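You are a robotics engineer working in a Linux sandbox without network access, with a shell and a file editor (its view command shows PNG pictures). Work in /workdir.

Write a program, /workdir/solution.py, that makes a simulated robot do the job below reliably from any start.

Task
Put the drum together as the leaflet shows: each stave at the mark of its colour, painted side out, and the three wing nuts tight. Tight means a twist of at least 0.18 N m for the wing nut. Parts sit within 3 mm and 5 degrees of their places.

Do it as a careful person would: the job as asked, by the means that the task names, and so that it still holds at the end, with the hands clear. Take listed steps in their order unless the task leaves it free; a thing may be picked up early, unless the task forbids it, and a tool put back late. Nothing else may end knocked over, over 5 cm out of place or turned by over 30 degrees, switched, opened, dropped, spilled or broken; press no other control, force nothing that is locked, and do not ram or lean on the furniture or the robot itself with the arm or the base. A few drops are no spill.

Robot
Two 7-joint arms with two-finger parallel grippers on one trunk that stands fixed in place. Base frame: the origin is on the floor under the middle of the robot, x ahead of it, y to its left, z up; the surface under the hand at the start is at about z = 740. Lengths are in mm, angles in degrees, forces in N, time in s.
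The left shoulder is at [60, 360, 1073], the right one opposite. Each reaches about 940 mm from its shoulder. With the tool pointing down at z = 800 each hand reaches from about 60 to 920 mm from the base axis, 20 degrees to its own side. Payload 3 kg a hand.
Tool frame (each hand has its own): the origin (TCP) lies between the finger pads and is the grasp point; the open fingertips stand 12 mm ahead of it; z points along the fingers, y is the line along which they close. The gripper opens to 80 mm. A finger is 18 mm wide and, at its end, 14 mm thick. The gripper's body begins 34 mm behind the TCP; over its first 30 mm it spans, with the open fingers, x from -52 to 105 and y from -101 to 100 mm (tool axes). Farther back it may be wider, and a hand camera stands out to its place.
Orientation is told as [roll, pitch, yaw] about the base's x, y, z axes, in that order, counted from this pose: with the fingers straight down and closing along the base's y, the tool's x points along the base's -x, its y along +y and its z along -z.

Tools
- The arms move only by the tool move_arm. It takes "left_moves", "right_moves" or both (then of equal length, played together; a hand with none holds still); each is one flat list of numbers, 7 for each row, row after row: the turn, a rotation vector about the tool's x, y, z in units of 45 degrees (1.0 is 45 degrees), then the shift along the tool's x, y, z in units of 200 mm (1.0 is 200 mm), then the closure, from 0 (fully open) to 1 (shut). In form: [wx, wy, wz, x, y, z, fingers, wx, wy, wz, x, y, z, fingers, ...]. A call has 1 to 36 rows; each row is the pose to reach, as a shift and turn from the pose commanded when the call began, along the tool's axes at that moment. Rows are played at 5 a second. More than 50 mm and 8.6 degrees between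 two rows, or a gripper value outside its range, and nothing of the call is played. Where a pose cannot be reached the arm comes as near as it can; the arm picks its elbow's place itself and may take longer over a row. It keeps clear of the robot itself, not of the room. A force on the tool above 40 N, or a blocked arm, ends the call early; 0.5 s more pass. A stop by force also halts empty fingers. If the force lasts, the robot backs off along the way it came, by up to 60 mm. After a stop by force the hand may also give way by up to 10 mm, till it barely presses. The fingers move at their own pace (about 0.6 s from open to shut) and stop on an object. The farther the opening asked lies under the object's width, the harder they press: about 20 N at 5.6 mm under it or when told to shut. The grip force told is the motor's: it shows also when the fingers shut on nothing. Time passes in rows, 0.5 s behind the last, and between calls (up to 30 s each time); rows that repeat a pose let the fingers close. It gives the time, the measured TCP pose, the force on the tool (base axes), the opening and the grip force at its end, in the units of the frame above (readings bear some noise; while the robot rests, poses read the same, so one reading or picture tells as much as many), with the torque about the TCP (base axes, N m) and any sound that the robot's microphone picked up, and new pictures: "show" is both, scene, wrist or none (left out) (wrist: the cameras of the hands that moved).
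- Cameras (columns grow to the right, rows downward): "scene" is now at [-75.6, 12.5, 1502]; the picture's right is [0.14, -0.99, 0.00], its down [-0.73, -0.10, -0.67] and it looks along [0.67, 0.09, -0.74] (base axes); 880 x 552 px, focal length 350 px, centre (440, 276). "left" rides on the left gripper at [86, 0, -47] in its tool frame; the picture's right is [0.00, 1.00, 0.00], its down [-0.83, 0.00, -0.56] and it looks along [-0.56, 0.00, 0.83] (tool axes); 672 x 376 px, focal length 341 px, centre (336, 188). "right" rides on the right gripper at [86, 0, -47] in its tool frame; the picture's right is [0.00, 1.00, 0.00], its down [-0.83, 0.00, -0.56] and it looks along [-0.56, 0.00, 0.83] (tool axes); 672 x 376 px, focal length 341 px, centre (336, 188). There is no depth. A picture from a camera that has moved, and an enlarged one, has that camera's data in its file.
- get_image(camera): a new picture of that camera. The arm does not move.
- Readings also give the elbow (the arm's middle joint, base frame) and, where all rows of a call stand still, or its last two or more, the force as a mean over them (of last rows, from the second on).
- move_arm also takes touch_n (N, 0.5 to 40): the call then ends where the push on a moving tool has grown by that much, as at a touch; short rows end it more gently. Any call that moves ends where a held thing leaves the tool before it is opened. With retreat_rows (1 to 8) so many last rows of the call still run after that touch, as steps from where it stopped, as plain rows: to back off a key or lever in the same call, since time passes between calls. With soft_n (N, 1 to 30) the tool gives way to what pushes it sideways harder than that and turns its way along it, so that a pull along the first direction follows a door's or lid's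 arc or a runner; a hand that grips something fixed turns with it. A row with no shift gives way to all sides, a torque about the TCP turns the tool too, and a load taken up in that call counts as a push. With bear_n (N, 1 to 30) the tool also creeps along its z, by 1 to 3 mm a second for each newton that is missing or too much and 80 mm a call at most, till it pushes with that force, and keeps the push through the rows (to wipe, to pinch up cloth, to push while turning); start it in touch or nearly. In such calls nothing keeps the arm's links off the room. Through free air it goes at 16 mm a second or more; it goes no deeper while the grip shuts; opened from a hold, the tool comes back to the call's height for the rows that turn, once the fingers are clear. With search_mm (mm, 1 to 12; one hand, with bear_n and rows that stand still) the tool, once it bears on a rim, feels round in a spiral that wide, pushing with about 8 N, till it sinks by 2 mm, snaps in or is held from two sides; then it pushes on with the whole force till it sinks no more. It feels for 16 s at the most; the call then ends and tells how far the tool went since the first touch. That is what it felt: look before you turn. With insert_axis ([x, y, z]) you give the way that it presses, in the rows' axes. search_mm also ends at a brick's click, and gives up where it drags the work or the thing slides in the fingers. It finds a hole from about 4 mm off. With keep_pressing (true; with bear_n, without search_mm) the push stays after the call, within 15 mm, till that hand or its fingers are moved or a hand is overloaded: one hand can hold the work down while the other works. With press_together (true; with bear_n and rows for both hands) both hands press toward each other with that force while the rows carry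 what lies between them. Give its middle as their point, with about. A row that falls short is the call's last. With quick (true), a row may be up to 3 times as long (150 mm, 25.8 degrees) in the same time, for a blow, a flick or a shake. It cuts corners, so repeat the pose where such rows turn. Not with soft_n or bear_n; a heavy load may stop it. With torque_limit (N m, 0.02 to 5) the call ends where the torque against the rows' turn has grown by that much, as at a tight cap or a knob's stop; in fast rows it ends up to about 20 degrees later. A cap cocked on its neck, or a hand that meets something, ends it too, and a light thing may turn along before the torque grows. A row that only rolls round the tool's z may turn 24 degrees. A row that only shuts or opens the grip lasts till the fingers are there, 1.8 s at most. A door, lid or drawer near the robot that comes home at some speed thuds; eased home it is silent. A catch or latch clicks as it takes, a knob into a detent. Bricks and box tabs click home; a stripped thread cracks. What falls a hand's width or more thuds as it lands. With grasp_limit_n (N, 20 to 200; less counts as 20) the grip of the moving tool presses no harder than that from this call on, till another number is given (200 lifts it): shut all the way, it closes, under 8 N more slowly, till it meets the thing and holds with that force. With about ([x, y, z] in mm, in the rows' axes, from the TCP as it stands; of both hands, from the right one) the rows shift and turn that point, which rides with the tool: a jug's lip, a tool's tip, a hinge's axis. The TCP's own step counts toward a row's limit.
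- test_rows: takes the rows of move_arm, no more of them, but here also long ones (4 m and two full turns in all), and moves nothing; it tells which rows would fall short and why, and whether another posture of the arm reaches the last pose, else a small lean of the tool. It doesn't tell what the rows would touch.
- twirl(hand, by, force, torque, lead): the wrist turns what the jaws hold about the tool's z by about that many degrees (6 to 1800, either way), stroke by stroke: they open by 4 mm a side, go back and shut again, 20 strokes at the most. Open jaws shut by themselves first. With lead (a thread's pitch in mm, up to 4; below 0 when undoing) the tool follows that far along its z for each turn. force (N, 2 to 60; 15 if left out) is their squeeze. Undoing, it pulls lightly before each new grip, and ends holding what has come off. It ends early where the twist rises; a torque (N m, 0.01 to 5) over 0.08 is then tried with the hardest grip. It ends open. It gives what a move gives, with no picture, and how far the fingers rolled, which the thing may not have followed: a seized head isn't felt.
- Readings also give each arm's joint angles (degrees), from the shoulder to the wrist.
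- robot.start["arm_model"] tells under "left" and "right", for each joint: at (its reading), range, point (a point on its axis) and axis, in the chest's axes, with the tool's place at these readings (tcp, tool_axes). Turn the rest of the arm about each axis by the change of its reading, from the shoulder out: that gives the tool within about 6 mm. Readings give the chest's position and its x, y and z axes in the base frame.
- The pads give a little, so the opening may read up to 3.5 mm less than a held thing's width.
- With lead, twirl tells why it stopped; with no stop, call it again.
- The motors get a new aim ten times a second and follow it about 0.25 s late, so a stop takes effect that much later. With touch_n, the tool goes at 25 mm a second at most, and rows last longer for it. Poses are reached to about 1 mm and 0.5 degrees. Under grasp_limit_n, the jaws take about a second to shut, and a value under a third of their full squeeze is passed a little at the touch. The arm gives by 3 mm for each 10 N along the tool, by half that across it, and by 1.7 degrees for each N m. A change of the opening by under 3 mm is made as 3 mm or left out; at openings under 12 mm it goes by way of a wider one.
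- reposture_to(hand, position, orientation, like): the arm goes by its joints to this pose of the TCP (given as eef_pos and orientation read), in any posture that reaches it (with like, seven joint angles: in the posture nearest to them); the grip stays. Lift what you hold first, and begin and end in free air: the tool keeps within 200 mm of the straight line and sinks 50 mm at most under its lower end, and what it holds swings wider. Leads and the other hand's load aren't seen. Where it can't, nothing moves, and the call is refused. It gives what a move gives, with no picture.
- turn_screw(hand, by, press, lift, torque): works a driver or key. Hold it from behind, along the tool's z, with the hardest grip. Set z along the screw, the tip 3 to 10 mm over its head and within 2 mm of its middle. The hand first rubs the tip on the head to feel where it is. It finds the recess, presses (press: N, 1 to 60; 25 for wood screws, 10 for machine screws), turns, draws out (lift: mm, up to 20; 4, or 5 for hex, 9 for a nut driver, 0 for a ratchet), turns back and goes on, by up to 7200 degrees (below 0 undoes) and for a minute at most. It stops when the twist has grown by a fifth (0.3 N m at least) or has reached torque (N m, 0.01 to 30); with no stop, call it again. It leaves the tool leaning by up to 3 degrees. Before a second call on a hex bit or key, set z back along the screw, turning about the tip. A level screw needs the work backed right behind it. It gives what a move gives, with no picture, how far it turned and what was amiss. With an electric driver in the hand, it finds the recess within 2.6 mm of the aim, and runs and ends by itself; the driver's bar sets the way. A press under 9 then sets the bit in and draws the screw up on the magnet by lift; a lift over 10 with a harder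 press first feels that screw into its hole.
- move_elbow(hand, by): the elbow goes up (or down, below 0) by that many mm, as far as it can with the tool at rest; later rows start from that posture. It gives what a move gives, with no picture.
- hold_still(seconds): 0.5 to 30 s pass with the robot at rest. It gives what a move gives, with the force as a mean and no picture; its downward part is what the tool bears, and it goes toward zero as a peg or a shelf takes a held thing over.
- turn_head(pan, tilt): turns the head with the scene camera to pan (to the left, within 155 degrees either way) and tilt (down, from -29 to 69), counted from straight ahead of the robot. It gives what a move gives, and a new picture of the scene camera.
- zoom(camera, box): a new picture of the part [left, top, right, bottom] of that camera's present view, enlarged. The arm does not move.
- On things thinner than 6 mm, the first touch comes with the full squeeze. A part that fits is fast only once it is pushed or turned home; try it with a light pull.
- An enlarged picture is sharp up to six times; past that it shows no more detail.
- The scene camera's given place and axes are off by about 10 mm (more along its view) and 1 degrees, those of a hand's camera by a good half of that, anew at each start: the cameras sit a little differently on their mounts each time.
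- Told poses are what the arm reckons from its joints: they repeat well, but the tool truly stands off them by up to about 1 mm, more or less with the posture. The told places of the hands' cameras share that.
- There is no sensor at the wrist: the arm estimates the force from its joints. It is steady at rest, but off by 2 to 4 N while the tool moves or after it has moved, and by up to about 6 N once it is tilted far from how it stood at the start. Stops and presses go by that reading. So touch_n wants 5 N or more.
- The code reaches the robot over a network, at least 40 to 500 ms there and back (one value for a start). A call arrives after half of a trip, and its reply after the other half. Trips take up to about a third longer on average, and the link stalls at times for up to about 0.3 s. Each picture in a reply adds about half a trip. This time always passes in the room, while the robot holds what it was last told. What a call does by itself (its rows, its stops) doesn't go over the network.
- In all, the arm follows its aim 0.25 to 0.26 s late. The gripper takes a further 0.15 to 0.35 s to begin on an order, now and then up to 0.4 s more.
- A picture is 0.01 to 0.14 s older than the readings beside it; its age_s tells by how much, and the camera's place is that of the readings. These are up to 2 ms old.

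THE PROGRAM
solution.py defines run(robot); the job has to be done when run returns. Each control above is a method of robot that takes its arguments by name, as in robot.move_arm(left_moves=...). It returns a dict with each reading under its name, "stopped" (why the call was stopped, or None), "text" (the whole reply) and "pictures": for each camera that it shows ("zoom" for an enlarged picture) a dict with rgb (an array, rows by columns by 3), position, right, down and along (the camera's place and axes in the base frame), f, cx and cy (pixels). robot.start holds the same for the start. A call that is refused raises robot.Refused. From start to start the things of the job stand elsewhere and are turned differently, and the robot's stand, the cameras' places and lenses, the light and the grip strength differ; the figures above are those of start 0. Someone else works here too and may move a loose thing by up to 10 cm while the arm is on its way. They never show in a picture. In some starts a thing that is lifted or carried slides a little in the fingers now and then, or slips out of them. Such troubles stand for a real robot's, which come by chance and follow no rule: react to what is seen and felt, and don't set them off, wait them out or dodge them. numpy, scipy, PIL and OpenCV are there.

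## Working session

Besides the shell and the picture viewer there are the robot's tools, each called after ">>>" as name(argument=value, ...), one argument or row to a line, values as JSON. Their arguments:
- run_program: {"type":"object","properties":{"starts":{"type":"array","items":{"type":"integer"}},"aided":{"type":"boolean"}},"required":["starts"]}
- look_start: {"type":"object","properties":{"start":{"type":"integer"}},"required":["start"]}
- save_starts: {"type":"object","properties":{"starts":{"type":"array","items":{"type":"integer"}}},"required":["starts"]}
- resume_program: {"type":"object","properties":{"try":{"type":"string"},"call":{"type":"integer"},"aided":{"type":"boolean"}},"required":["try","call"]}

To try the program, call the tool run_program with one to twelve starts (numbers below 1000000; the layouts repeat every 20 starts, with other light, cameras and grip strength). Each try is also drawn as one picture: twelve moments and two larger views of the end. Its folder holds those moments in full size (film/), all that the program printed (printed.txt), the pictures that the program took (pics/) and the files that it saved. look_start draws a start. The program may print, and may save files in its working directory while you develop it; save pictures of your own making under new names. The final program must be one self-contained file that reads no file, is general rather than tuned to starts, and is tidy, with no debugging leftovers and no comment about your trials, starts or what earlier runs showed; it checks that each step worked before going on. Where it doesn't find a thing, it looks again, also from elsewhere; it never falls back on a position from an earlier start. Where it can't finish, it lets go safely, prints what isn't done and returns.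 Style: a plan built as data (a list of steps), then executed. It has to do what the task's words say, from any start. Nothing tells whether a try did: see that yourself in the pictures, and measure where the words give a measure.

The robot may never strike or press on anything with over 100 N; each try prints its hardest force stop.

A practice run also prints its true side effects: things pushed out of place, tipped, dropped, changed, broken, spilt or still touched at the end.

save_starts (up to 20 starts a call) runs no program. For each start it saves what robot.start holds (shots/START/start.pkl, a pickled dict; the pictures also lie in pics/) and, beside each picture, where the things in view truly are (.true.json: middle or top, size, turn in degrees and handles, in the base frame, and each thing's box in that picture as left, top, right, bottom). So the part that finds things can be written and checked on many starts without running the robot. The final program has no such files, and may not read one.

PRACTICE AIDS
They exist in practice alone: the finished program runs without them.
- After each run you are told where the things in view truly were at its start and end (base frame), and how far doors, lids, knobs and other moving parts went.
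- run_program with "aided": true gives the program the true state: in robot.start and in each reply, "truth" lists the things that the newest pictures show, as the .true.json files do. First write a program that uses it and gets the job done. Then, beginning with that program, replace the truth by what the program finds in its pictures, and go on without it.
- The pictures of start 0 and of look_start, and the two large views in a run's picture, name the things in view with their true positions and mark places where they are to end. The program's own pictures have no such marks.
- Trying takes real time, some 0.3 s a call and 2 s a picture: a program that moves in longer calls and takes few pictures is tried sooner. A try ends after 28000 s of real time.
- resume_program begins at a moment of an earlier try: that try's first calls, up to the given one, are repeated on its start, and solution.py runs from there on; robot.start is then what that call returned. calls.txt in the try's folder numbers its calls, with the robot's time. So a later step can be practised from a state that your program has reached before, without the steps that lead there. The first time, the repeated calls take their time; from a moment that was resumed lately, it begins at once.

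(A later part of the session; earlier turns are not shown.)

>>> run_program(
  starts=[0,1,4],
)

```text
start 0: the program ran to its end; ended at 217 s after 120 calls; force stops 0; side effects: none; picture: runs/021_start0/film.png
truly, at the start (base frame, mm): drum base middle [644.0, 5.0, 840.0], turned -90.0 degrees; red stave middle [709.0, 332.0, 814.0], turned -89.0 degrees; white stave middle [757.0, 255.0, 814.0], turned -89.0 degrees; blue stave middle [805.0, 179.0, 814.0], turned -89.0 degrees; red stave middle [759.0, 177.0, 814.0], turned -89.0 degrees; white stave middle [801.0, 335.0, 814.0], turned -89.0 degrees; blue stave middle [711.0, 254.0, 814.0], turned -89.0 degrees; red stave middle [803.0, 257.0, 814.0], turned -89.0 degrees; white stave middle [713.0, 176.0, 814.0], turned -89.0 degrees; blue stave middle [755.0, 333.0, 814.0], turned -89.0 degrees; bearing ring middle [538.0, -213.0, 750.0], turned -95.0 degrees; drum head middle [754.0, -229.0, 751.0], turned -95.0 degrees; tension hoop middle [544.0, 267.0, 748.0], turned -60.0 degrees; buffer middle [421.0, -178.0, 746.0], turned -21.0 degrees; buffer middle [482.0, 12.0, 746.0], turned -109.0 degrees; buffer middle [474.0, -97.0, 746.0], turned 31.0 degrees
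truly, at the end (base frame, mm): drum base middle [644.0, 5.0, 840.0], turned -90.0 degrees; red stave middle [662.0, 62.0, 820.0], turned 150.0 degrees; white stave middle [620.0, 175.0, 747.0], turned 117.0 degrees; blue stave middle [805.0, 179.0, 814.0], turned -89.0 degrees; red stave middle [566.0, 5.0, 820.0], turned -90.0 degrees; white stave middle [801.0, 335.0, 814.0], turned -89.0 degrees; blue stave middle [711.0, 254.0, 814.0], turned -89.0 degrees; red stave middle [662.0, -50.0, 820.0], turned 30.0 degrees; white stave middle [618.0, 68.0, 820.0], turned -170.0 degrees; blue stave middle [755.0, 333.0, 814.0], turned -89.0 degrees; bearing ring middle [538.0, -213.0, 750.0], turned -95.0 degrees; drum head middle [754.0, -229.0, 751.0], turned -95.0 degrees; tension hoop middle [544.0, 267.0, 748.0], turned -60.0 degrees; buffer middle [421.0, -178.0, 746.0], turned -21.0 degrees; buffer middle [482.0, 12.0, 746.0], turned -109.0 degrees; buffer middle [474.0, -97.0, 746.0], turned 31.0 degrees
[-1:], opening, **options):
           ~~~~~~~~~^^^^^^^^^^^^^^^^^^^^^^^^^^^^^^^^^^^^^^^^^^^^
  File "solution.py", line 736, in play
    self.feel_grip(hand, reply["stopped"] or "")
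    ~~~~~~~~~~~~~~^^^^^^^^^^^^^^^^^^^^^^^^^^^^^^
  File "solution.py", line 746, in feel_grip
    raise Dropped(f"the {part.name} slipped from the fingers")
<run_path>.Dropped: the white stave slipped from the fingers

start 1: the program ran to its end; ended at 79 s after 62 calls; force stops 0; side effects: none; picture: runs/021_start1/film.png
truly, at the start (base frame, mm): drum base middle [598.0, 55.0, 840.0], turned -90.0 degrees; red stave middle [635.0, 384.0, 814.0], turned -92.0 degrees; white stave middle [678.0, 305.0, 814.0], turned -92.0 degrees; blue stave middle [721.0, 225.0, 814.0], turned -92.0 degrees; red stave middle [675.0, 227.0, 814.0], turned -92.0 degrees; white stave middle [727.0, 381.0, 814.0], turned -92.0 degrees; blue stave middle [632.0, 306.0, 814.0], turned -92.0 degrees; red stave middle [724.0, 303.0, 814.0], turned -92.0 degrees; white stave middle [629.0, 228.0, 814.0], turned -92.0 degrees; blue stave middle [681.0, 383.0, 814.0], turned -92.0 degrees; bearing ring middle [477.0, -169.0, 750.0], turned 93.0 degrees; drum head middle [675.0, -150.0, 751.0], turned -90.0 degrees; tension hoop middle [483.0, 324.0, 748.0], turned -90.0 degrees; buffer middle [482.0, -291.0, 746.0], turned -161.0 degrees; buffer middle [401.0, -306.0, 746.0], turned -173.0 degrees; buffer middle [523.0, -333.0, 746.0], turned 19.0 degrees
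truly, at the end (base frame, mm): drum base middle [598.0, 55.0, 840.0], turned -90.0 degrees; red stave middle [635.0, 384.0, 814.0], turned -92.0 degrees; white stave middle [678.0, 305.0, 814.0], turned -92.0 degrees; blue stave middle [721.0, 225.0, 814.0], turned -92.0 degrees; red stave middle [675.0, 227.0, 814.0], turned -92.0 degrees; white stave middle [727.0, 381.0, 814.0], turned -92.0 degrees; blue stave middle [632.0, 306.0, 814.0], turned -92.0 degrees; red stave middle [724.0, 303.0, 814.0], turned -92.0 degrees; white stave middle [629.0, 228.0, 814.0], turned -92.0 degrees; blue stave middle [681.0, 383.0, 814.0], turned -92.0 degrees; bearing ring middle [477.0, -169.0, 750.0], turned 93.0 degrees; drum head middle [675.0, -150.0, 751.0], turned -90.0 degrees; tension hoop middle [483.0, 324.0, 748.0], turned -90.0 degrees; buffer middle [482.0, -291.0, 746.0], turned -161.0 degrees; buffer middle [401.0, -306.0, 746.0], turned -173.0 degrees; buffer middle [523.0, -333.0, 746.0], turned 19.0 degrees
.do(step)
    ~~~~~~~^^^^^^
  File "solution.py", line 1565, in g
    r=f(s,*a,**k)
  File "solution.py", line 1483, in do
    part, way = self.choose(step)
                ~~~~~~~~~~~^^^^^^
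  File "solution.py", line 1565, in g
    r=f(s,*a,**k)
  File "solution.py", line 1342, in choose
    raise Trouble(f"the {step.name} is not to be found")
<run_path>.Trouble: the red stave is not to be found

start 4: the program ran to its end; ended at 78 s after 50 calls; force stops 0; side effects: none; picture: runs/021_start4/film.png
truly, at the start (base frame, mm): drum base middle [576.0, 108.0, 840.0], turned 4.0 degrees; red stave middle [658.0, 425.0, 814.0], turned -86.0 degrees; white stave middle [709.0, 350.0, 814.0], turned -86.0 degrees; blue stave middle [761.0, 276.0, 814.0], turned -86.0 degrees; red stave middle [715.0, 272.0, 814.0], turned -86.0 degrees; white stave middle [750.0, 431.0, 814.0], turned -86.0 degrees; blue stave middle [664.0, 347.0, 814.0], turned -86.0 degrees; red stave middle [755.0, 353.0, 814.0], turned -86.0 degrees; white stave middle [669.0, 269.0, 814.0], turned -86.0 degrees; blue stave middle [704.0, 428.0, 814.0], turned -86.0 degrees; bearing ring middle [513.0, -131.0, 750.0], turned -82.0 degrees; drum head middle [709.0, -111.0, 751.0], turned -93.0 degrees; tension hoop middle [508.0, 364.0, 748.0], turned 5.0 degrees; buffer middle [483.0, -259.0, 746.0], turned -51.0 degrees; buffer middle [527.0, -274.0, 746.0], turned -11.0 degrees; buffer middle [597.0, -264.0, 746.0], turned 176.0 degrees
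truly, at the end (base frame, mm): drum base middle [576.0, 108.0, 840.0], turned 4.0 degrees; red stave middle [658.0, 425.0, 814.0], turned -86.0 degrees; white stave middle [709.0, 350.0, 814.0], turned -86.0 degrees; blue stave middle [761.0, 276.0, 814.0], turned -86.0 degrees; red stave middle [715.0, 272.0, 814.0], turned -86.0 degrees; white stave middle [750.0, 431.0, 814.0], turned -86.0 degrees; blue stave middle [664.0, 347.0, 814.0], turned -86.0 degrees; red stave middle [755.0, 353.0, 814.0], turned -86.0 degrees; white stave middle [669.0, 269.0, 814.0], turned -86.0 degrees; blue stave middle [704.0, 428.0, 814.0], turned -86.0 degrees; bearing ring middle [513.0, -131.0, 750.0], turned -82.0 degrees; drum head middle [709.0, -111.0, 751.0], turned -93.0 degrees; tension hoop middle [508.0, 364.0, 748.0], turned 5.0 degrees; buffer middle [483.0, -259.0, 746.0], turned -51.0 degrees; buffer middle [527.0, -274.0, 746.0], turned -11.0 degrees; buffer middle [597.0, -264.0, 746.0], turned 176.0 degrees
.do(step)
    ~~~~~~~^^^^^^
  File "solution.py", line 1565, in g
    r=f(s,*a,**k)
  File "solution.py", line 1483, in do
    part, way = self.choose(step)
                ~~~~~~~~~~~^^^^^^
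  File "solution.py", line 1565, in g
    r=f(s,*a,**k)
  File "solution.py", line 1342, in choose
    raise Trouble(f"the {step.name} is not to be found")
<run_path>.Trouble: the red stave is not to be found
```

```bash
cd /workdir; ls; wc -l src/*.py hooks.py build.py; cat build.py; cat hooks.py
```

```text
ba0.py
ba1.py
ba2.py
build.py
coarse0.pkl
coarse1.pkl
dev.py
dv.py
g1.py
g2.py
g3.py
g4.py
g5.py
g6.py
he0.npy
he1.npy
hooks.py
lib0.py
lib1.py
mont.py
o0.txt
o1.txt
pics
runs
shots
solution.py
src
start0
t1.py
t2.py
t3.py
tl.py
tools_show.py
trk.py
v
  111 src/a_geom.py
  148 src/b_shapes.py
  301 src/c_vision.py
  258 src/d_arm.py
   97 src/e_find.py
  200 src/f_bench.py
  134 src/g_moves.py
  264 src/h_work.py
   76 hooks.py
    8 build.py
 1597 total
"""build.py [final] | [stop=N] [state=file] [patch=file]"""
import sys,glob,base64
A=dict(a.split('=',1) if '=' in a else (a,1) for a in sys.argv[1:])
s=''.join(open(f).read() for f in sorted(glob.glob('/workdir/src/*.py')))
if 'final' not in A:
    st=base64.b64encode(open(A['state'],'rb').read()).decode() if 'state' in A else ''
    s+=f"\nSTOP={A.get('stop',99)}\nSTATE={st!r}\nPATCH={open(A['patch']).read() if 'patch' in A else ''!r}\n"+open('/workdir/hooks.py').read()
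open('/workdir/solution.py','w').write(s); compile(s,'solution.py','exec'); print(len(s.split('\n')),'lines')


# ======== development hooks
import pickle as _pk, zlib as _z, time as _t, traceback as _tb, base64 as _b64, io as _io
np.set_printoptions(precision=2,suppress=True,linewidth=200)
_LOG=open('log.txt','w') if not globals().get('OFFLINE') else __import__('sys').stdout
def say(*a): print(*a,file=_LOG,flush=True)
def _six(T): return np.r_[at(T),turn_of(T)]
def _strip(o):
    if isinstance(o,dict): return {k:(('crc',_z.crc32(np.ascontiguousarray(v).tobytes())) if k=='rgb' else _strip(v)) for k,v in o.items()}
    return o
class _Rec:
    def __init__(s,robot): s.robot=robot; s.start=robot.start; s.Refused=robot.Refused; s.n=0; s.f=open('calls.pkl','wb'); _pk.dump(_strip(robot.start),s.f)
    def __getattr__(s,name):
        def call(**k):
            s.n+=1
            try: r=getattr(s.robot,name)(**k)
            except s.robot.Refused as e:
                _pk.dump((name,k,str(e)),s.f); s.f.flush(); say('#',s.n,name,'REFUSED',e); raise
            _pk.dump((name,k,_strip(r)),s.f); s.f.flush()
            if name=='move_arm':
                h='left' if 'left_moves' in k else 'right'
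                ex=[x for x in r['text'].split('\n') if not any(q in x for q in('clock','_eef_pos','_orientation','_contact_f','_moment','_gripper_','_joint an','_elbow','chest ','head pan','joints allow'))]
                say('  #',s.n,h[0],len(k[h+'_moves'])//7,{a:b for a,b in k.items() if 'moves' not in a} or '','t',r['clock'],r[h+'_eef_pos'],r[h+'_orientation'],'F',r[h+'_contact_force'],'M',r[h+'_moment'],'w',r[h+'_gripper_width'],r[h+'_gripper_force'],ex or '')
            return r
        return call
_SHAPES={k:v for k,v in globals().items() if isinstance(v,Shape)}
_CLS={k:v for k,v in globals().items() if isinstance(v,type)}
class _P(_pk.Pickler):
    def persistent_id(s,o):
        if isinstance(o,Shape):
            for k,v in _SHAPES.items():
                if v is o: return 'S'+k
        if isinstance(o,type) and _CLS.get(o.__name__) is o and o.__name__ not in('cKDTree','Rotation'): return 'C'+o.__name__
        if hasattr(o,'Refused') and not isinstance(o,type): return 'R'
def _dump(w):
    w.bench.crowd=(None,None,None); w.rig.wide=dict(w.rig.wide); rgb=w.rig.wide['rgb']; w.rig.wide['rgb']=np.shape(rgb)
    rd=w.rig.reading; w.rig.reading={k:v for k,v in rd.items() if k not in('pictures','truth')}
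    f=_io.BytesIO(); _P(f).dump(w); w.rig.wide['rgb']=rgb; return _z.compress(f.getvalue())
def _undump(data,robot):
    class U(_pk.Unpickler):
        def persistent_load(s,k): return robot if k=='R' else (_SHAPES if k[0]=='S' else _CLS)[k[1:]]
    w=U(_io.BytesIO(_z.decompress(data))).load(); w.rig.wide['rgb']=np.zeros(w.rig.wide['rgb'],np.uint8); return w
def _wrap(cls,name,after=None,before=None):
    f=getattr(cls,name)
    def g(s,*a,**k):
        pre=before(s,*a,**k) if before else None; t=_t.process_time()
        r=f(s,*a,**k)
        if after: say(' ',name,*after(s,r,pre,*a,**k),'(%.1fs)'%(_t.process_time()-t))
        return r
    setattr(cls,name,g)
def _before_do(s,step):
    i=s.plan.index(step); n=getattr(s.rig.robot,'n',0); say('== step',i,step.name,'call',n,'t',s.rig.reading['clock'])
    if not globals().get('OFFLINE'): open('state_%02d_%04d.bin'%(i,n),'wb').write(_dump(s))
    if i>=STOP: raise SystemExit
_wrap(Worker,'do',before=_before_do)
_wrap(Worker,'choose',lambda s,r,p,step:(r[0].name,at(r[0].pose),r[1] and (round(r[1][0],2),r[1][1],'grasp',_six(r[1][2].tool@spin(Y,180)))))
_wrap(Bench,'calibrate',lambda s,r,p,h,v:(h,_six(s.rig.mounts[h].pose),'base',_six(s.base.pose),[round(support([x],s.base,[]),2) for x in v],[round(support([x],x.fingers[HANDS.index(h)],[]),2) for x in v]))
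_wrap(Bench,'take_stock',lambda s,r,p,*a:(_six(s.rig.mounts['scene'].pose),s.marks,[(b.name,at(b.pose).round().tolist()) for b in s.bodies if b.kind!='stave']))
_wrap(Bench,'find_missing',lambda s,r,p,*a:([(b.name,_six(b.pose).round().tolist() if b.known else None) for b in p],),lambda s,*a:[b for b in s.parts if not b.known])
_wrap(Bench,'track_base',lambda s,r,p,sc,cl=None:(_six(s.base.pose),'sup',[round(support([v],s.base,s.bodies),2) for v in(sc,cl) if v],'scene off',_six(inv(pose(middle_of(s.base)))@sc.pose@inv(sc.told@s.rig.mounts['scene'].pose)@pose(middle_of(s.base)))))
_wrap(Bench,'track_held',lambda s,r,p,v,part:(round(r,2),[round(support([x],part,s.bodies),2) for x in v],'moved',_six(part.pose@inv(p))),lambda s,v,part:part.pose)
_wrap(Bench,'spot',lambda s,r,p,v,part:(part.name,r,round(support(v,part,s.bodies),2),'at',at(part.pose),'moved',at(part.pose)-at(p),turn_of(part.pose@inv(p))),lambda s,v,part:part.pose)
_T=Trouble.__init__
def _ti(s,*a): _T(s,*a); say('!! TROUBLE',*a)
Trouble.__init__=_ti
_run=run
def run(robot):
    rec=_Rec(robot)
    try:
        if STATE:
            w=_undump(_b64.b64decode(STATE),rec); w.rig.reading=robot.start; exec(PATCH,globals(),{'w':w}); w.carry_out()
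        else: _run(rec)
    except SystemExit: pass
    except Exception: say(_tb.format_exc()); print(_tb.format_exc()[-400:])
    say('cpu',_t.process_time())
```

```bash
cd /workdir; cat src/a_geom.py src/b_shapes.py
```

```text
"""Puts the drum together: staves, bearing ring, head, hoop, buffers and wing nuts.

Every part has a model of its edges, which is fitted to the pictures of the scene camera and of
the hands' cameras. Lengths are in mm and angles in degrees; a pose is a 4 x 4 matrix.
"""
import itertools

import cv2
import numpy as np
from scipy import ndimage
from scipy.optimize import least_squares
from scipy.spatial import cKDTree
from scipy.spatial.transform import Rotation

# ---------------------------------------------------------------- geometry

X, Y, Z = np.eye(3)
FINGERS_DOWN = np.diag([-1.0, 1.0, -1.0])
HANDS = ("left", "right")


class Trouble(Exception):
    """A step did not go as it should."""


def unit(v):
    v = np.asarray(v, float)
    return v / np.maximum(np.linalg.norm(v, axis=-1, keepdims=True), 1e-12)


def norm(v):
    return float(np.linalg.norm(v))


def turn(vector):
    return Rotation.from_rotvec(vector, degrees=True).as_matrix()


def turn_of(matrix):
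    return Rotation.from_matrix(matrix[:3, :3]).as_rotvec(degrees=True)


def pose(place=(0, 0, 0), axes=np.eye(3)):
    place, axes = np.asarray(place, float), np.asarray(axes, float)
    out = np.zeros(np.broadcast_shapes(place.shape[:-1], axes.shape[:-2]) + (4, 4))
    out[..., :3, :3], out[..., :3, 3], out[..., 3, 3] = axes, place, 1
    return out


def shift(x=0.0, y=0.0, z=0.0):
    return pose([x, y, z])


def spin(axis, angle):
    return pose(axes=turn(np.multiply.outer(angle, axis)))


def inv(frame):
    return np.linalg.inv(frame)


def apply(frame, points):
    return np.asarray(points, float) @ frame[:3, :3].T + frame[:3, 3]


def at(frame):
    return frame[..., :3, 3]


def heading(v):
    return float(np.degrees(np.arctan2(v[1], v[0])))


def angle(a, b):
    return float(np.degrees(np.arccos(np.clip(unit(a) @ unit(b), -1, 1))))


def wrap(degrees, period=360):
    return (degrees + period / 2) % period - period / 2


def polar(r, degrees, z=0.0):
    a = np.radians(degrees)
    return np.stack(np.broadcast_arrays(r * np.cos(a), r * np.sin(a), float(z)), -1)


def swing(a, b):
    """The shortest turn that takes direction a to direction b, as a rotation vector."""
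    return unit(np.cross(a, b)) * angle(a, b)


def level(frame):
    """The frame with its z set upright."""
    return pose(at(frame), turn(swing(frame[:3, 2], Z)) @ frame[:3, :3])


def span(reach, step):
    n = int(round(reach / step))
    return np.arange(-n, n + 1) * float(step)


def grid(*axes):
    return np.stack(np.meshgrid(*[np.atleast_1d(a) for a in axes], indexing="ij"), -1).reshape(-1, len(axes))


def varied(frame, pivot, offsets):
    """The frame, shifted and turned by each row of offsets in the axes of pivot."""
    offsets = np.asarray(offsets, float)
    return pivot @ pose(offsets[..., :3], turn(offsets[..., 3:])) @ inv(pivot) @ frame


# ---------------------------------------------------------------- shapes


class Shape:
    """Edges to look for, convex solids that hide what is behind them, and points on the surface.

    An edge sample holds its point, its direction and the normals of the two faces that meet there.
    A smooth one shows only as an outline.
    """

    def __init__(self, edges=(), smooth=(), solids=(), cloud=()):
        self.edges = np.reshape(edges, (-1, 4, 3))
        self.smooth = np.array(smooth, bool)
        self.solids = list(solids)
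        self.cloud = np.reshape(cloud, (-1, 3))

    def __add__(self, other):
        return Shape(np.concatenate([self.edges, other.edges]), np.concatenate([self.smooth, other.smooth]),
                     self.solids + other.solids, np.concatenate([self.cloud, other.cloud]))

    def moved(self, frame):
        edges = self.edges @ frame[:3, :3].T
        edges[:, 0] += at(frame)
        return Shape(edges, self.smooth, [s @ inv(frame) for s in self.solids], apply(frame, self.cloud))

    def around(self, count):
        return sum((self.moved(spin(Z, 360 * k / count)) for k in range(count)), Shape())

    def where(self, test):
        keep = test(*self.edges[:, 0].T)
        return Shape(self.edges[keep], self.smooth[keep], self.solids, self.cloud)

    def unseen(self):
        return Shape(solids=self.solids, cloud=self.cloud)


def line(a, b, first, second, step, smooth=False):
    a, b = np.asarray(a, float), np.asarray(b, float)
    n = max(1, int(round(norm(b - a) / step)))
    points = a + (b - a) * (np.arange(n)[:, None] + 0.5) / n
    return Shape(np.stack(np.broadcast_arrays(points, unit(b - a), first, second), 1), [smooth] * n)


def prism(corners, low, high, step=4.0, hollow=False):
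    """An upright prism over a convex outline that runs anticlockwise, or a hole of that form."""
    a = np.column_stack([np.asarray(corners, float)[:, :2], np.zeros(len(corners))])
    b = np.roll(a, -1, 0)
    normals = unit(np.cross(b - a, Z)) * (-1 if hollow else 1)
    shape = Shape()
    for p, q, n, before in zip(a, b, normals, np.roll(normals, 1, 0)):
        shape += line(p + high * Z, q + high * Z, Z, n, step) + line(p + low * Z, q + low * Z, -Z, n, step)
        shape += line(p + low * Z, p + high * Z, before, n, max(step, (high - low) / 24), angle(before, n) < 20)
    if not hollow:
        sides = np.column_stack([normals, -(normals * a).sum(1)])
        shape.solids = [np.vstack([sides, [0, 0, 1, -high], [0, 0, -1, low]])]
        rim = np.concatenate([np.linspace(p, q, int(norm(q - p) / 8) + 1, endpoint=False) for p, q in zip(a, b)])
        rim = rim[np.unique(np.round(rim / 4), axis=0, return_index=True)[1]]
        shape.cloud = np.concatenate([rim + z * Z for z in np.linspace(low, high, int((high - low) / 8) + 2)])
    return shape


def box(xs, ys, zs, step=4.0):
    (x0, x1), (y0, y1) = sorted(xs), sorted(ys)
    return prism([(x0, y0), (x1, y0), (x1, y1), (x0, y1)], *zs, step=step)


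def cylinder(r, low, high, step=4.0, hollow=False):
    n = int(np.clip(2.4 * r, 24, 120))
    return prism(polar(r / np.cos(np.pi / n), np.arange(n) * 360 / n), low, high, step, hollow)


def tube(inner, outer, low, high, step=4.0):
    shape = cylinder(outer, low, high, step) + cylinder(inner, low, high, step, hollow=True)
    radii = np.array([1.01 * inner, outer, outer, 1.01 * inner])
    sectors = prism(polar(radii, [-7.5, -7.5, 7.5, 7.5]), low, high).unseen().around(24)
    shape.solids = sectors.solids
    shape.cloud = np.concatenate([shape.cloud, shape.cloud * [inner / outer, inner / outer, 1]])
    return shape


def drawn(points, step=3.0):
    """A line drawn on a level face."""
    return sum((line(a, b, Z, Z, step) for a, b in zip(points[:-1], points[1:])), Shape())


BASE_HEIGHT, SLOT_RADIUS, ROD_RADIUS, ROD_HEIGHT = 26.4, 63.35, 99.0, 200.0
STAVE_LENGTH, TENON = 120.0, 12.0
THREAD = cylinder(3, -30, -0.9, 1.2).where(lambda x, y, z: z > -29.9)
RACK_HEIGHT, RACK_PLACES = 20.0, grid([-78, 0, 78], [-46, 0, 46])


def base_shape():
    """Origin on the table under the axis, x toward a rod."""
    top = BASE_HEIGHT
    slot = drawn([[59.9, -12, top], [66.8, -12, top], [66.8, 12, top], [59.9, 12, top], [59.9, -12, top]])
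    arc = np.linspace(-16.2, 16.2, 9)
    for inner, outer in (51.5, 58.2), (71.1, 79.2):
        slot += drawn(np.concatenate([polar(inner, arc, top), polar(outer, arc[::-1], top), polar(inner, arc[:1], top)]))
    ear = box((86, 110.8), (-12, 12), (4, 7.8), 2.5).where(lambda x, y, z: (x > 88) & (z > 7.7))
    rod = cylinder(2.7, 12, 170).where(lambda x, y, z: abs(z - 92) < 77) + THREAD.moved(shift(z=ROD_HEIGHT))
    body = cylinder(85, 0, 16).where(lambda x, y, z: z > 15.9) + tube(50, 80, 0, top).unseen()
    return slot.moved(spin(Z, 20)).around(9) + (ear + rod.moved(shift(ROD_RADIUS))).around(3) + body


def stave_shape():
    """Origin in the middle of the top end, z up along it, y out of the painted side."""
    outline = np.vstack([[[-20.9, 58, 0], [20.9, 58, 0]], polar(69, np.linspace(70.2, 109.8, 11))]) - [0, 63.5, 0]
    tenon = box((-11.5, 11.5), (-3.2, 2.8), (-STAVE_LENGTH - TENON, -STAVE_LENGTH), 2.5)
    return prism(outline, -STAVE_LENGTH, 0, 2.5) + tenon.where(lambda x, y, z: z < -STAVE_LENGTH - 1)


def nut_shape():
    """Origin under the barrel, z along the thread, the wings along y."""
    outline = [(8.4, 2.7), (12, 4), (20, 14), (20, 21), (17, 24), (12, 23), (6, 11)]
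    wing = prism(outline, -1.75, 1.75, 1.5).moved(pose(axes=np.column_stack([Y, Z, X])))
    return cylinder(8.5, 0, 11, 1.5) + cylinder(3.3, 0, 11, hollow=True).where(lambda x, y, z: abs(z - 5.5) > 5) \
        + wing.where(lambda x, y, z: (y > 8.7) | (z > 11.2)).around(2)


def hoop_shape():
    """Origin under the middle, x toward an ear."""
    ear = box((84, 111), (-12.5, 12.5), (13, 16), 2.5).where(lambda x, y, z: (x > 86) & (z > 15.9))
    hole = cylinder(3.8, 13, 16, hollow=True).where(lambda x, y, z: z > 15.9).moved(shift(ROD_RADIUS))
    wall = tube(79.7, 85.1, 0, 16).where(
        lambda x, y, z: (abs(wrap(np.degrees(np.arctan2(y, x)), 120)) > 9) | (np.hypot(x, y) < 82))
    return wall + (ear + hole).around(3)


def fingers_shape(opening):
    """The fingers in the tool's frame, with the edges that the hand's camera sees of them."""
    y = opening / 2
    finger = line([8.8, y + 1, 9.7], [8.8, y + 13, 9.7], X, X, 1)
    finger += line([8.8, y + 9.05, -6], [8.8, y + 9.05, 8.5], X, X, 0.7) + line([8.8, y + 14.05, -6], [8.8, y + 14.05, 7], X, X, 1)
    finger += box((-8.8, 8.8), (y + 0.5, y + 14), (-7.3, 9.7)).unseen()
    finger += box((-10.5, 10.5), (y + 2, y + 24), (-34, -7.3)).unseen()
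    return finger + finger.moved(pose(axes=np.diag([1.0, -1.0, 1.0])))


BASE, STAVE, NUT, HOOP = base_shape(), stave_shape(), nut_shape(), hoop_shape()
RING = tube(56.6, 78, 0, 21)
HEAD = tube(70.4, 76.5, 8.7, 22) + cylinder(86.3, 0, 8.7)
BUFFER = cylinder(10, 0, 12, 1.5) + cylinder(3.5, 0, 12, hollow=True).where(lambda x, y, z: abs(z - 6) > 5.9)
RACK = box((-115, 115), (-62, 62), (0, RACK_HEIGHT), 6)
FULL_RACK = sum((STAVE.moved(shift(*p, RACK_HEIGHT + STAVE_LENGTH)) for p in RACK_PLACES), RACK.unseen())
LEAFLET = box((0, 2), (-210, 210), (0, 297), 12).where(lambda x, y, z: x < 0.1).moved(shift(z=2) @ spin(Y, 30))
LEAFLET.cloud = apply(spin(Y, 30), grid(0, span(210, 15), np.arange(0, 301, 15)))
```

```bash
cd /workdir; cat src/c_vision.py
```

```text
# ---------------------------------------------------------------- vision


class Body:
    """A thing with a shape. Its pose is in the base frame, or in the tool's frame while a hand holds it."""

    def __init__(self, kind, shape, frame, hand=None):
        self.kind, self.shape, self.pose, self.hand = kind, shape, frame, hand
        self.colour, self.placed, self.known = None, False, True

    @property
    def name(self):
        return f"{self.colour} {self.kind}" if self.colour else self.kind


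class Mount:
    """How a camera truly sits, from where it is told to be and in its own axes."""

    def __init__(self, frame=np.eye(4)):
        self.pose = frame


class View:
    """A picture, with the poses of the tools and the fingers' openings at its time."""

    def __init__(self, picture, mount, tools=None, openings=None):
        self.rgb = np.asarray(picture["rgb"])
        self.f, self.centre = float(picture["f"]), np.array([picture["cx"], picture["cy"]], float)
        u, _, v = np.linalg.svd(np.column_stack([picture[k] for k in ("right", "down", "along")]))
        self.told, self.mount, self.tools = pose(picture["position"], u @ v), mount, tools or {}
        self.fingers = [Body("fingers", fingers_shape(w), np.eye(4), hand) for hand, w in (openings or {}).items()]
        self.size = np.array(self.rgb.shape[1::-1])
        self.image = cv2.GaussianBlur(np.sqrt(self.rgb.astype(np.float32) + 8) * 20, (0, 0), 0.6)
        self.fields = {}

    @property
    def pose(self):
        return self.told @ self.mount.pose

    def carrier(self, body):
        return self.tools[body.hand] if body.hand else np.eye(4)

    def pixels(self, local):
        return self.centre + self.f * local[..., :2] / np.maximum(local[..., 2:], 1)

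    def project(self, points):
        return self.pixels(apply(inv(self.pose), points))

    def inside(self, pixels, margin=3):
        return ((pixels > margin) & (pixels < self.size - margin)).all(-1)

    def rays(self, pixels):
        flat = (np.asarray(pixels, float) - self.centre) / self.f
        return np.concatenate([flat, np.ones_like(flat[..., :1])], -1) @ self.pose[:3, :3].T

    def on_level(self, pixels, height):
        rays = self.rays(pixels)
        return at(self.pose) + rays * (height - self.pose[2, 3]) / np.minimum(rays[..., 2:], -1e-3)

    def scale(self, point):
        """Pixels to the mm at that point."""
        return self.f / max(apply(inv(self.pose), point)[2], 30)

    def read(self, image, pixels):
        spots = (np.clip(pixels, -9, 9000) - 0.5).astype(np.float32)
        return cv2.remap(image, spots[..., 0], spots[..., 1], cv2.INTER_LINEAR, borderMode=cv2.BORDER_REPLICATE)

    def field(self, blur):
        """Nearness to edges, with their direction as a doubled angle, so that clutter cancels."""
        if 0 not in self.fields:
            smooth = cv2.GaussianBlur(self.image, (0, 0), 0.9)
            dx, dy = (cv2.Sobel(smooth, cv2.CV_32F, *order) / 8 for order in ((1, 0), (0, 1)))
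            xx, yy, xy = ((a * b).sum(2) / 3 for a, b in ((dx, dx), (dy, dy), (dx, dy)))
            power = np.sqrt(xx + yy) + 1e-6
            floor = max(2.5 * float(np.median(power)), 1.2)
            thin = cv2.Canny((dx * 16).astype(np.int16), (dy * 16).astype(np.int16), 16 * floor, 24 * floor, L2gradient=True)
            weight = (thin > 0) * np.minimum(1, power / (2 * floor)) / power ** 2
            self.fields[0] = np.dstack([(xx - yy) * weight, 2 * xy * weight]).astype(np.float32)
        blur = round(1.3 ** round(np.log(max(blur, 1)) / np.log(1.3)), 2)
        if blur not in self.fields:
            field = cv2.GaussianBlur(self.fields[0], (0, 0), blur) * np.float32(2.5 * blur)
            self.fields[blur] = field / np.maximum(1, np.hypot(field[..., :1], field[..., 1:]))
        return self.fields[blur]

    def hidden(self, points, bodies, own=None):
        """Which points lie behind the solids of these bodies or behind the fingers."""
        eye, out = at(self.pose), np.zeros(len(points), bool)
        for body in list(bodies) + self.fingers:
            if not body.shape.solids or not body.known or not len(points):
                continue
            back = inv(self.carrier(body) @ body.pose)
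            planes = np.concatenate(body.shape.solids)
            first = np.cumsum([0] + [len(s) for s in body.shape.solids[:-1]])
            source = apply(back, eye)
            rays = apply(back, points) - source
            middle = body.shape.cloud.mean(0)
            size = np.linalg.norm(body.shape.cloud - middle, axis=1).max() + 3
            near = np.linalg.norm(np.cross(unit(rays), middle - source), axis=1) < size
            if near.any():
                room = -planes[:, 3] - planes[:, :3] @ source - (0.3 if body is own else 0)
                slope = rays[near] @ planes[:, :3].T
                reach = room / np.where(abs(slope) < 1e-9, 1e-9, slope)
                enter = np.maximum.reduceat(np.where(slope <= -1e-9, reach, 0), first, 1)
                leave = np.minimum.reduceat(np.where(slope > -1e-9, reach, 0.997), first, 1)
                out[near] |= (np.maximum(enter, 0) < np.minimum(leave, 0.997)).any(1)
        return out

    def showing(self, body, others):
        """The body's edge samples that this view should show."""
        frame = self.carrier(body) @ body.pose
        edges = body.shape.edges
        keep = facing(edges, body.shape.smooth, apply(inv(frame), at(self.pose)))
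        local = apply(inv(self.pose) @ frame, edges[:, 0])
        edges = edges[keep & self.inside(self.pixels(local)) & (local[:, 2] > 20)]
        blockers = [b for b in others if b is not body] + [body]
        return edges[~self.hidden(apply(frame, edges[:, 0]), blockers, body)]

    def colour(self, points, others=()):
        """The middling colour at those of the points that are in sight, or None."""
        pixels = self.project(points)
        pixels = pixels[self.inside(pixels) & ~self.hidden(points, others)]
        return np.median(self.read(self.rgb, pixels[None])[0], 0) if len(pixels) > 2 else None


def facing(edges, smooth, eyes):
    """Which edge samples can show from each eye, all in the shape's own frame."""
    first, second = (eyes @ edges[:, k].T > (edges[:, 0] * edges[:, k]).sum(1) for k in (2, 3))
    return np.where(smooth, first != second, first | second)


def tint(rgb):
    """Log ratios of red and of blue to green."""
    logs = np.log(np.asarray(rgb, np.float32) + 4)
    return logs[..., [0, 2]] - logs[..., 1:2]


PAINTS = {"red": (1.15, -0.2), "blue": (-0.35, 0.58), "white": (0.0, -0.06), "wood": (0.22, -0.42)}


def paint_map(rgb):
    """For each colour, the number of the paint that it is most like."""
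    return np.linalg.norm(tint(rgb)[..., None, :] - np.array(list(PAINTS.values()), np.float32), axis=-1).argmin(-1)


def paint_of(rgb):
    return None if rgb is None else list(PAINTS)[paint_map(rgb)]


def scores(view, body, frames, blur, edges=None, most=160):
    """For each pose of the body, how well its edges lie on the picture's, from -1 to 1.

    Without edges, those are taken that face the camera in each pose.
    """
    world = view.carrier(body) @ frames
    free = edges is None
    if free:
        edges = body.shape.edges[~body.shape.smooth]
    edges = edges[np.random.default_rng(0).permutation(len(edges))[:most]].astype(np.float32)
    out = np.zeros(len(frames))
    if len(edges) < 6:
        return out
    field = view.field(blur * view.scale(apply(world[len(world) // 2], edges[:, 0].mean(0))))
    for start in range(0, len(frames), 2000):
        local = (inv(view.pose) @ world[start:start + 2000]).astype(np.float32)
        points = local[:, :3, :3] @ edges[:, 0].T + local[:, :3, 3:]
        ways = local[:, :3, :3] @ edges[:, 1].T
        du, dv = (ways[:, k] * points[:, 2] - points[:, k] * ways[:, 2] for k in (0, 1))
        pixels = view.pixels(points.transpose(0, 2, 1))
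        seen = facing(edges, False, at(inv(local))) if free else np.ones(du.shape, bool)
        use = seen & view.inside(pixels) & (points[:, 2] > 20)
        near = view.read(field, pixels)
        agree = (near[..., 0] * (dv * dv - du * du) - near[..., 1] * 2 * du * dv) / (du * du + dv * dv + 1e-6)
        out[start:start + 2000] = (agree * use).sum(1) / np.maximum(use.sum(1), 0.5 * seen.sum(1) + 1)
    return out


def peaks(frames, values, count, apart, points):
    """The best poses, leaving out those that carry the points to within apart of a better one."""
    spots = frames[:, :3, :3] @ np.transpose(points) + frames[:, :3, 3:]
    values, out = values.copy(), []
    while len(out) < count and values.max() > 0:
        best = int(values.argmax())
        out.append(frames[best])
        values[np.linalg.norm(spots - spots[best], axis=1).max(1) < apart] = 0
    return out


def support(views, body, others):
    """How much of what should show of the body does show, up to 1; 0 where too little is in sight."""
    total = count = 0
    for view in views:
        edges = view.showing(body, others)
        total += len(edges) * scores(view, body, body.pose[None], 0.45, edges, 600)[0]
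        count += len(edges)
    return total / max(count, 30)


def edge_candidates(view, body, edges, reach):
    """For each sample: its pixel, its normal, and the offsets and weights of the picture's edges along that."""
    frame = inv(view.pose) @ view.carrier(body) @ body.pose
    local = apply(frame, edges[:, 0])
    pixels = view.pixels(local)
    along = unit(view.pixels(local + 0.05 * edges[:, 1] @ frame[:3, :3].T) - pixels)
    across = along[:, ::-1] * [1, -1]
    reach = np.clip(reach * view.f / local[:, 2], 2, 30)
    steps = span(reach.max() + 3, 0.5)
    spots = pixels[:, None] + steps[:, None] * across[:, None]
    profile = sum(view.read(view.image, spots + k * along[:, None]) for k in (-2, -1, 0, 1, 2)) / 5
    slope = np.linalg.norm(ndimage.gaussian_filter1d(profile, 1.4, axis=1, order=1, mode="nearest"), axis=2)
    before, here, after = slope[:, :-2], slope[:, 1:-1], slope[:, 2:]
    strength = here * ((here > before) & (here >= after) & (abs(steps[1:-1]) <= reach[:, None]))
    offset = steps[1:-1] + 0.25 * (before - after) / np.minimum(before - 2 * here + after, -1e-6)
    best = np.argsort(-strength, 1)[:, :4]
    strength, offset = np.take_along_axis(strength, best, 1), np.take_along_axis(offset, best, 1)
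    return pixels, across, offset, strength ** 2 / (strength ** 2 + 3.0 ** 2), reach


def fit(views, bodies, free, others=(), reaches=(3, 1.5, 0.8)):
    """Moves bodies and cameras till the bodies' edges lie on the pictures' edges.

    free maps each body or mount that may move to (pivot, spread): a frame in which it shifts and
    turns, and how far it is likely to along and about those axes. With no bodies, the fingers are fitted.
    """
    things = list(free)
    first = [t.pose for t in things]
    spread = np.maximum(np.concatenate([free[t][1] for t in things]), 1e-4)
    state, others = np.zeros(len(spread)), list(dict.fromkeys(list(others) + list(bodies)))
    for reach in reaches:
        found = []
        for view in views:
            for body in bodies or view.fingers:
                edges = view.showing(body, others)
                if len(edges):
                    found.append((view, body, edges[:, 0], *edge_candidates(view, body, edges, reach)))
        for narrow in 0.5, 0.4, 0.3, 0.25:
            normal, pull = np.diag(spread ** -2.0), -state / spread ** 2
            for view, body, points, pixels, across, offset, weight, width in found:
                world = apply(view.carrier(body) @ body.pose, points)
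                local = apply(inv(view.pose), world)
                miss = offset - ((view.pixels(local) - pixels) * across).sum(1)[:, None]
                sigma = np.maximum(narrow * width, 0.6)
                share = weight * np.exp(-0.5 * (miss / sigma[:, None]) ** 2)
                share /= share.sum(1, keepdims=True) + 0.15
                slope = np.column_stack([across, -(across * local[:, :2]).sum(1) / local[:, 2]]) * view.f / local[:, 2:]
                slope = slope @ view.pose[:3, :3].T
                rows = np.zeros((len(points), len(state)))
                for thing, carrier, sign in (body, view.carrier(body), 1), (view.mount, view.told, -1):
                    if thing in free:
                        k = 6 * things.index(thing)
                        pivot = carrier @ free[thing][0]
                        lever = np.cross(world - apply(pivot, state[k:k + 3]), slope) * np.pi / 180
                        rows[:, k:k + 6] = sign * np.hstack([slope @ pivot[:3, :3], lever @ pivot[:3, :3]])
                trust = 1 / (1.5 + 0.1 * sigma ** 2)
                normal += rows.T @ (rows * (share.sum(1) * trust)[:, None])
                pull += rows.T @ ((share * miss).sum(1) * trust)
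            state += np.linalg.solve(normal, pull)
            for k, thing in enumerate(things):
                thing.pose = varied(first[k], free[thing][0], state[6 * k:6 * k + 6])


def resting(shape, axes, floor):
    """The pose over the origin in which the shape, turned like this, touches the floor."""
    middle = axes @ shape.cloud.mean(0)
    return pose([-middle[0], -middle[1], floor - (shape.cloud @ axes[2]).min()], axes)


def spread_out(rests, places, yaws):
    """Each of the poses in rests, turned about the upright by each yaw and moved to each place."""
    turned = (spin(Z, np.asarray(yaws, float))[:, None] @ np.reshape(rests, (1, -1, 4, 4))).reshape(-1, 4, 4)
    return (pose(np.column_stack([places[:, :2], np.zeros(len(places))]))[:, None] @ turned).reshape(-1, 4, 4)


def middle_of(body, frame=None):
    return apply(body.pose if frame is None else frame, body.shape.cloud.mean(0))


def sharpen(views, body, spread, others, reaches=(3, 1.5, 0.8)):
    """Fits one body about its middle and tells how well it then shows."""
    fit(views, [body], {body: (pose(middle_of(body)), spread)}, others, reaches)
    return support(views, body, others)


def hunt(views, body, frames, step, turns, spread, others, count=4, nearby=False):
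    """Tries the poses, which lie a step apart, refines the best and returns (support, pose), best first.

    With nearby, the poses are so near the body's present one that the same edges show.
    """
    corners = body.shape.cloud.mean(0) + np.diag(np.ptp(body.shape.cloud, axis=0)) / 2
    corners = corners if len(turns) > 1 else corners[2:]
    around = grid(span(step, step / 3), span(step, step / 3), 0, 0, 0, turns)
    edges = [view.showing(body, others) if nearby else None for view in views]
    found, before = [], body.pose
    coarse = sum(scores(v, body, frames, 0.55 * step, e) for v, e in zip(views, edges))
    for frame in peaks(frames, coarse, count, 2.5 * step, corners):
        near = varied(frame, pose(middle_of(body, frame)), around)
        body.pose = near[sum(scores(v, body, near, step / 4, e, 300) for v, e in zip(views, edges)).argmax()]
        found.append((sharpen(views, body, spread, others, (step / 2, step / 4, 0.8)), body.pose))
    body.pose = before
    return sorted(found, key=lambda f: -f[0])
```

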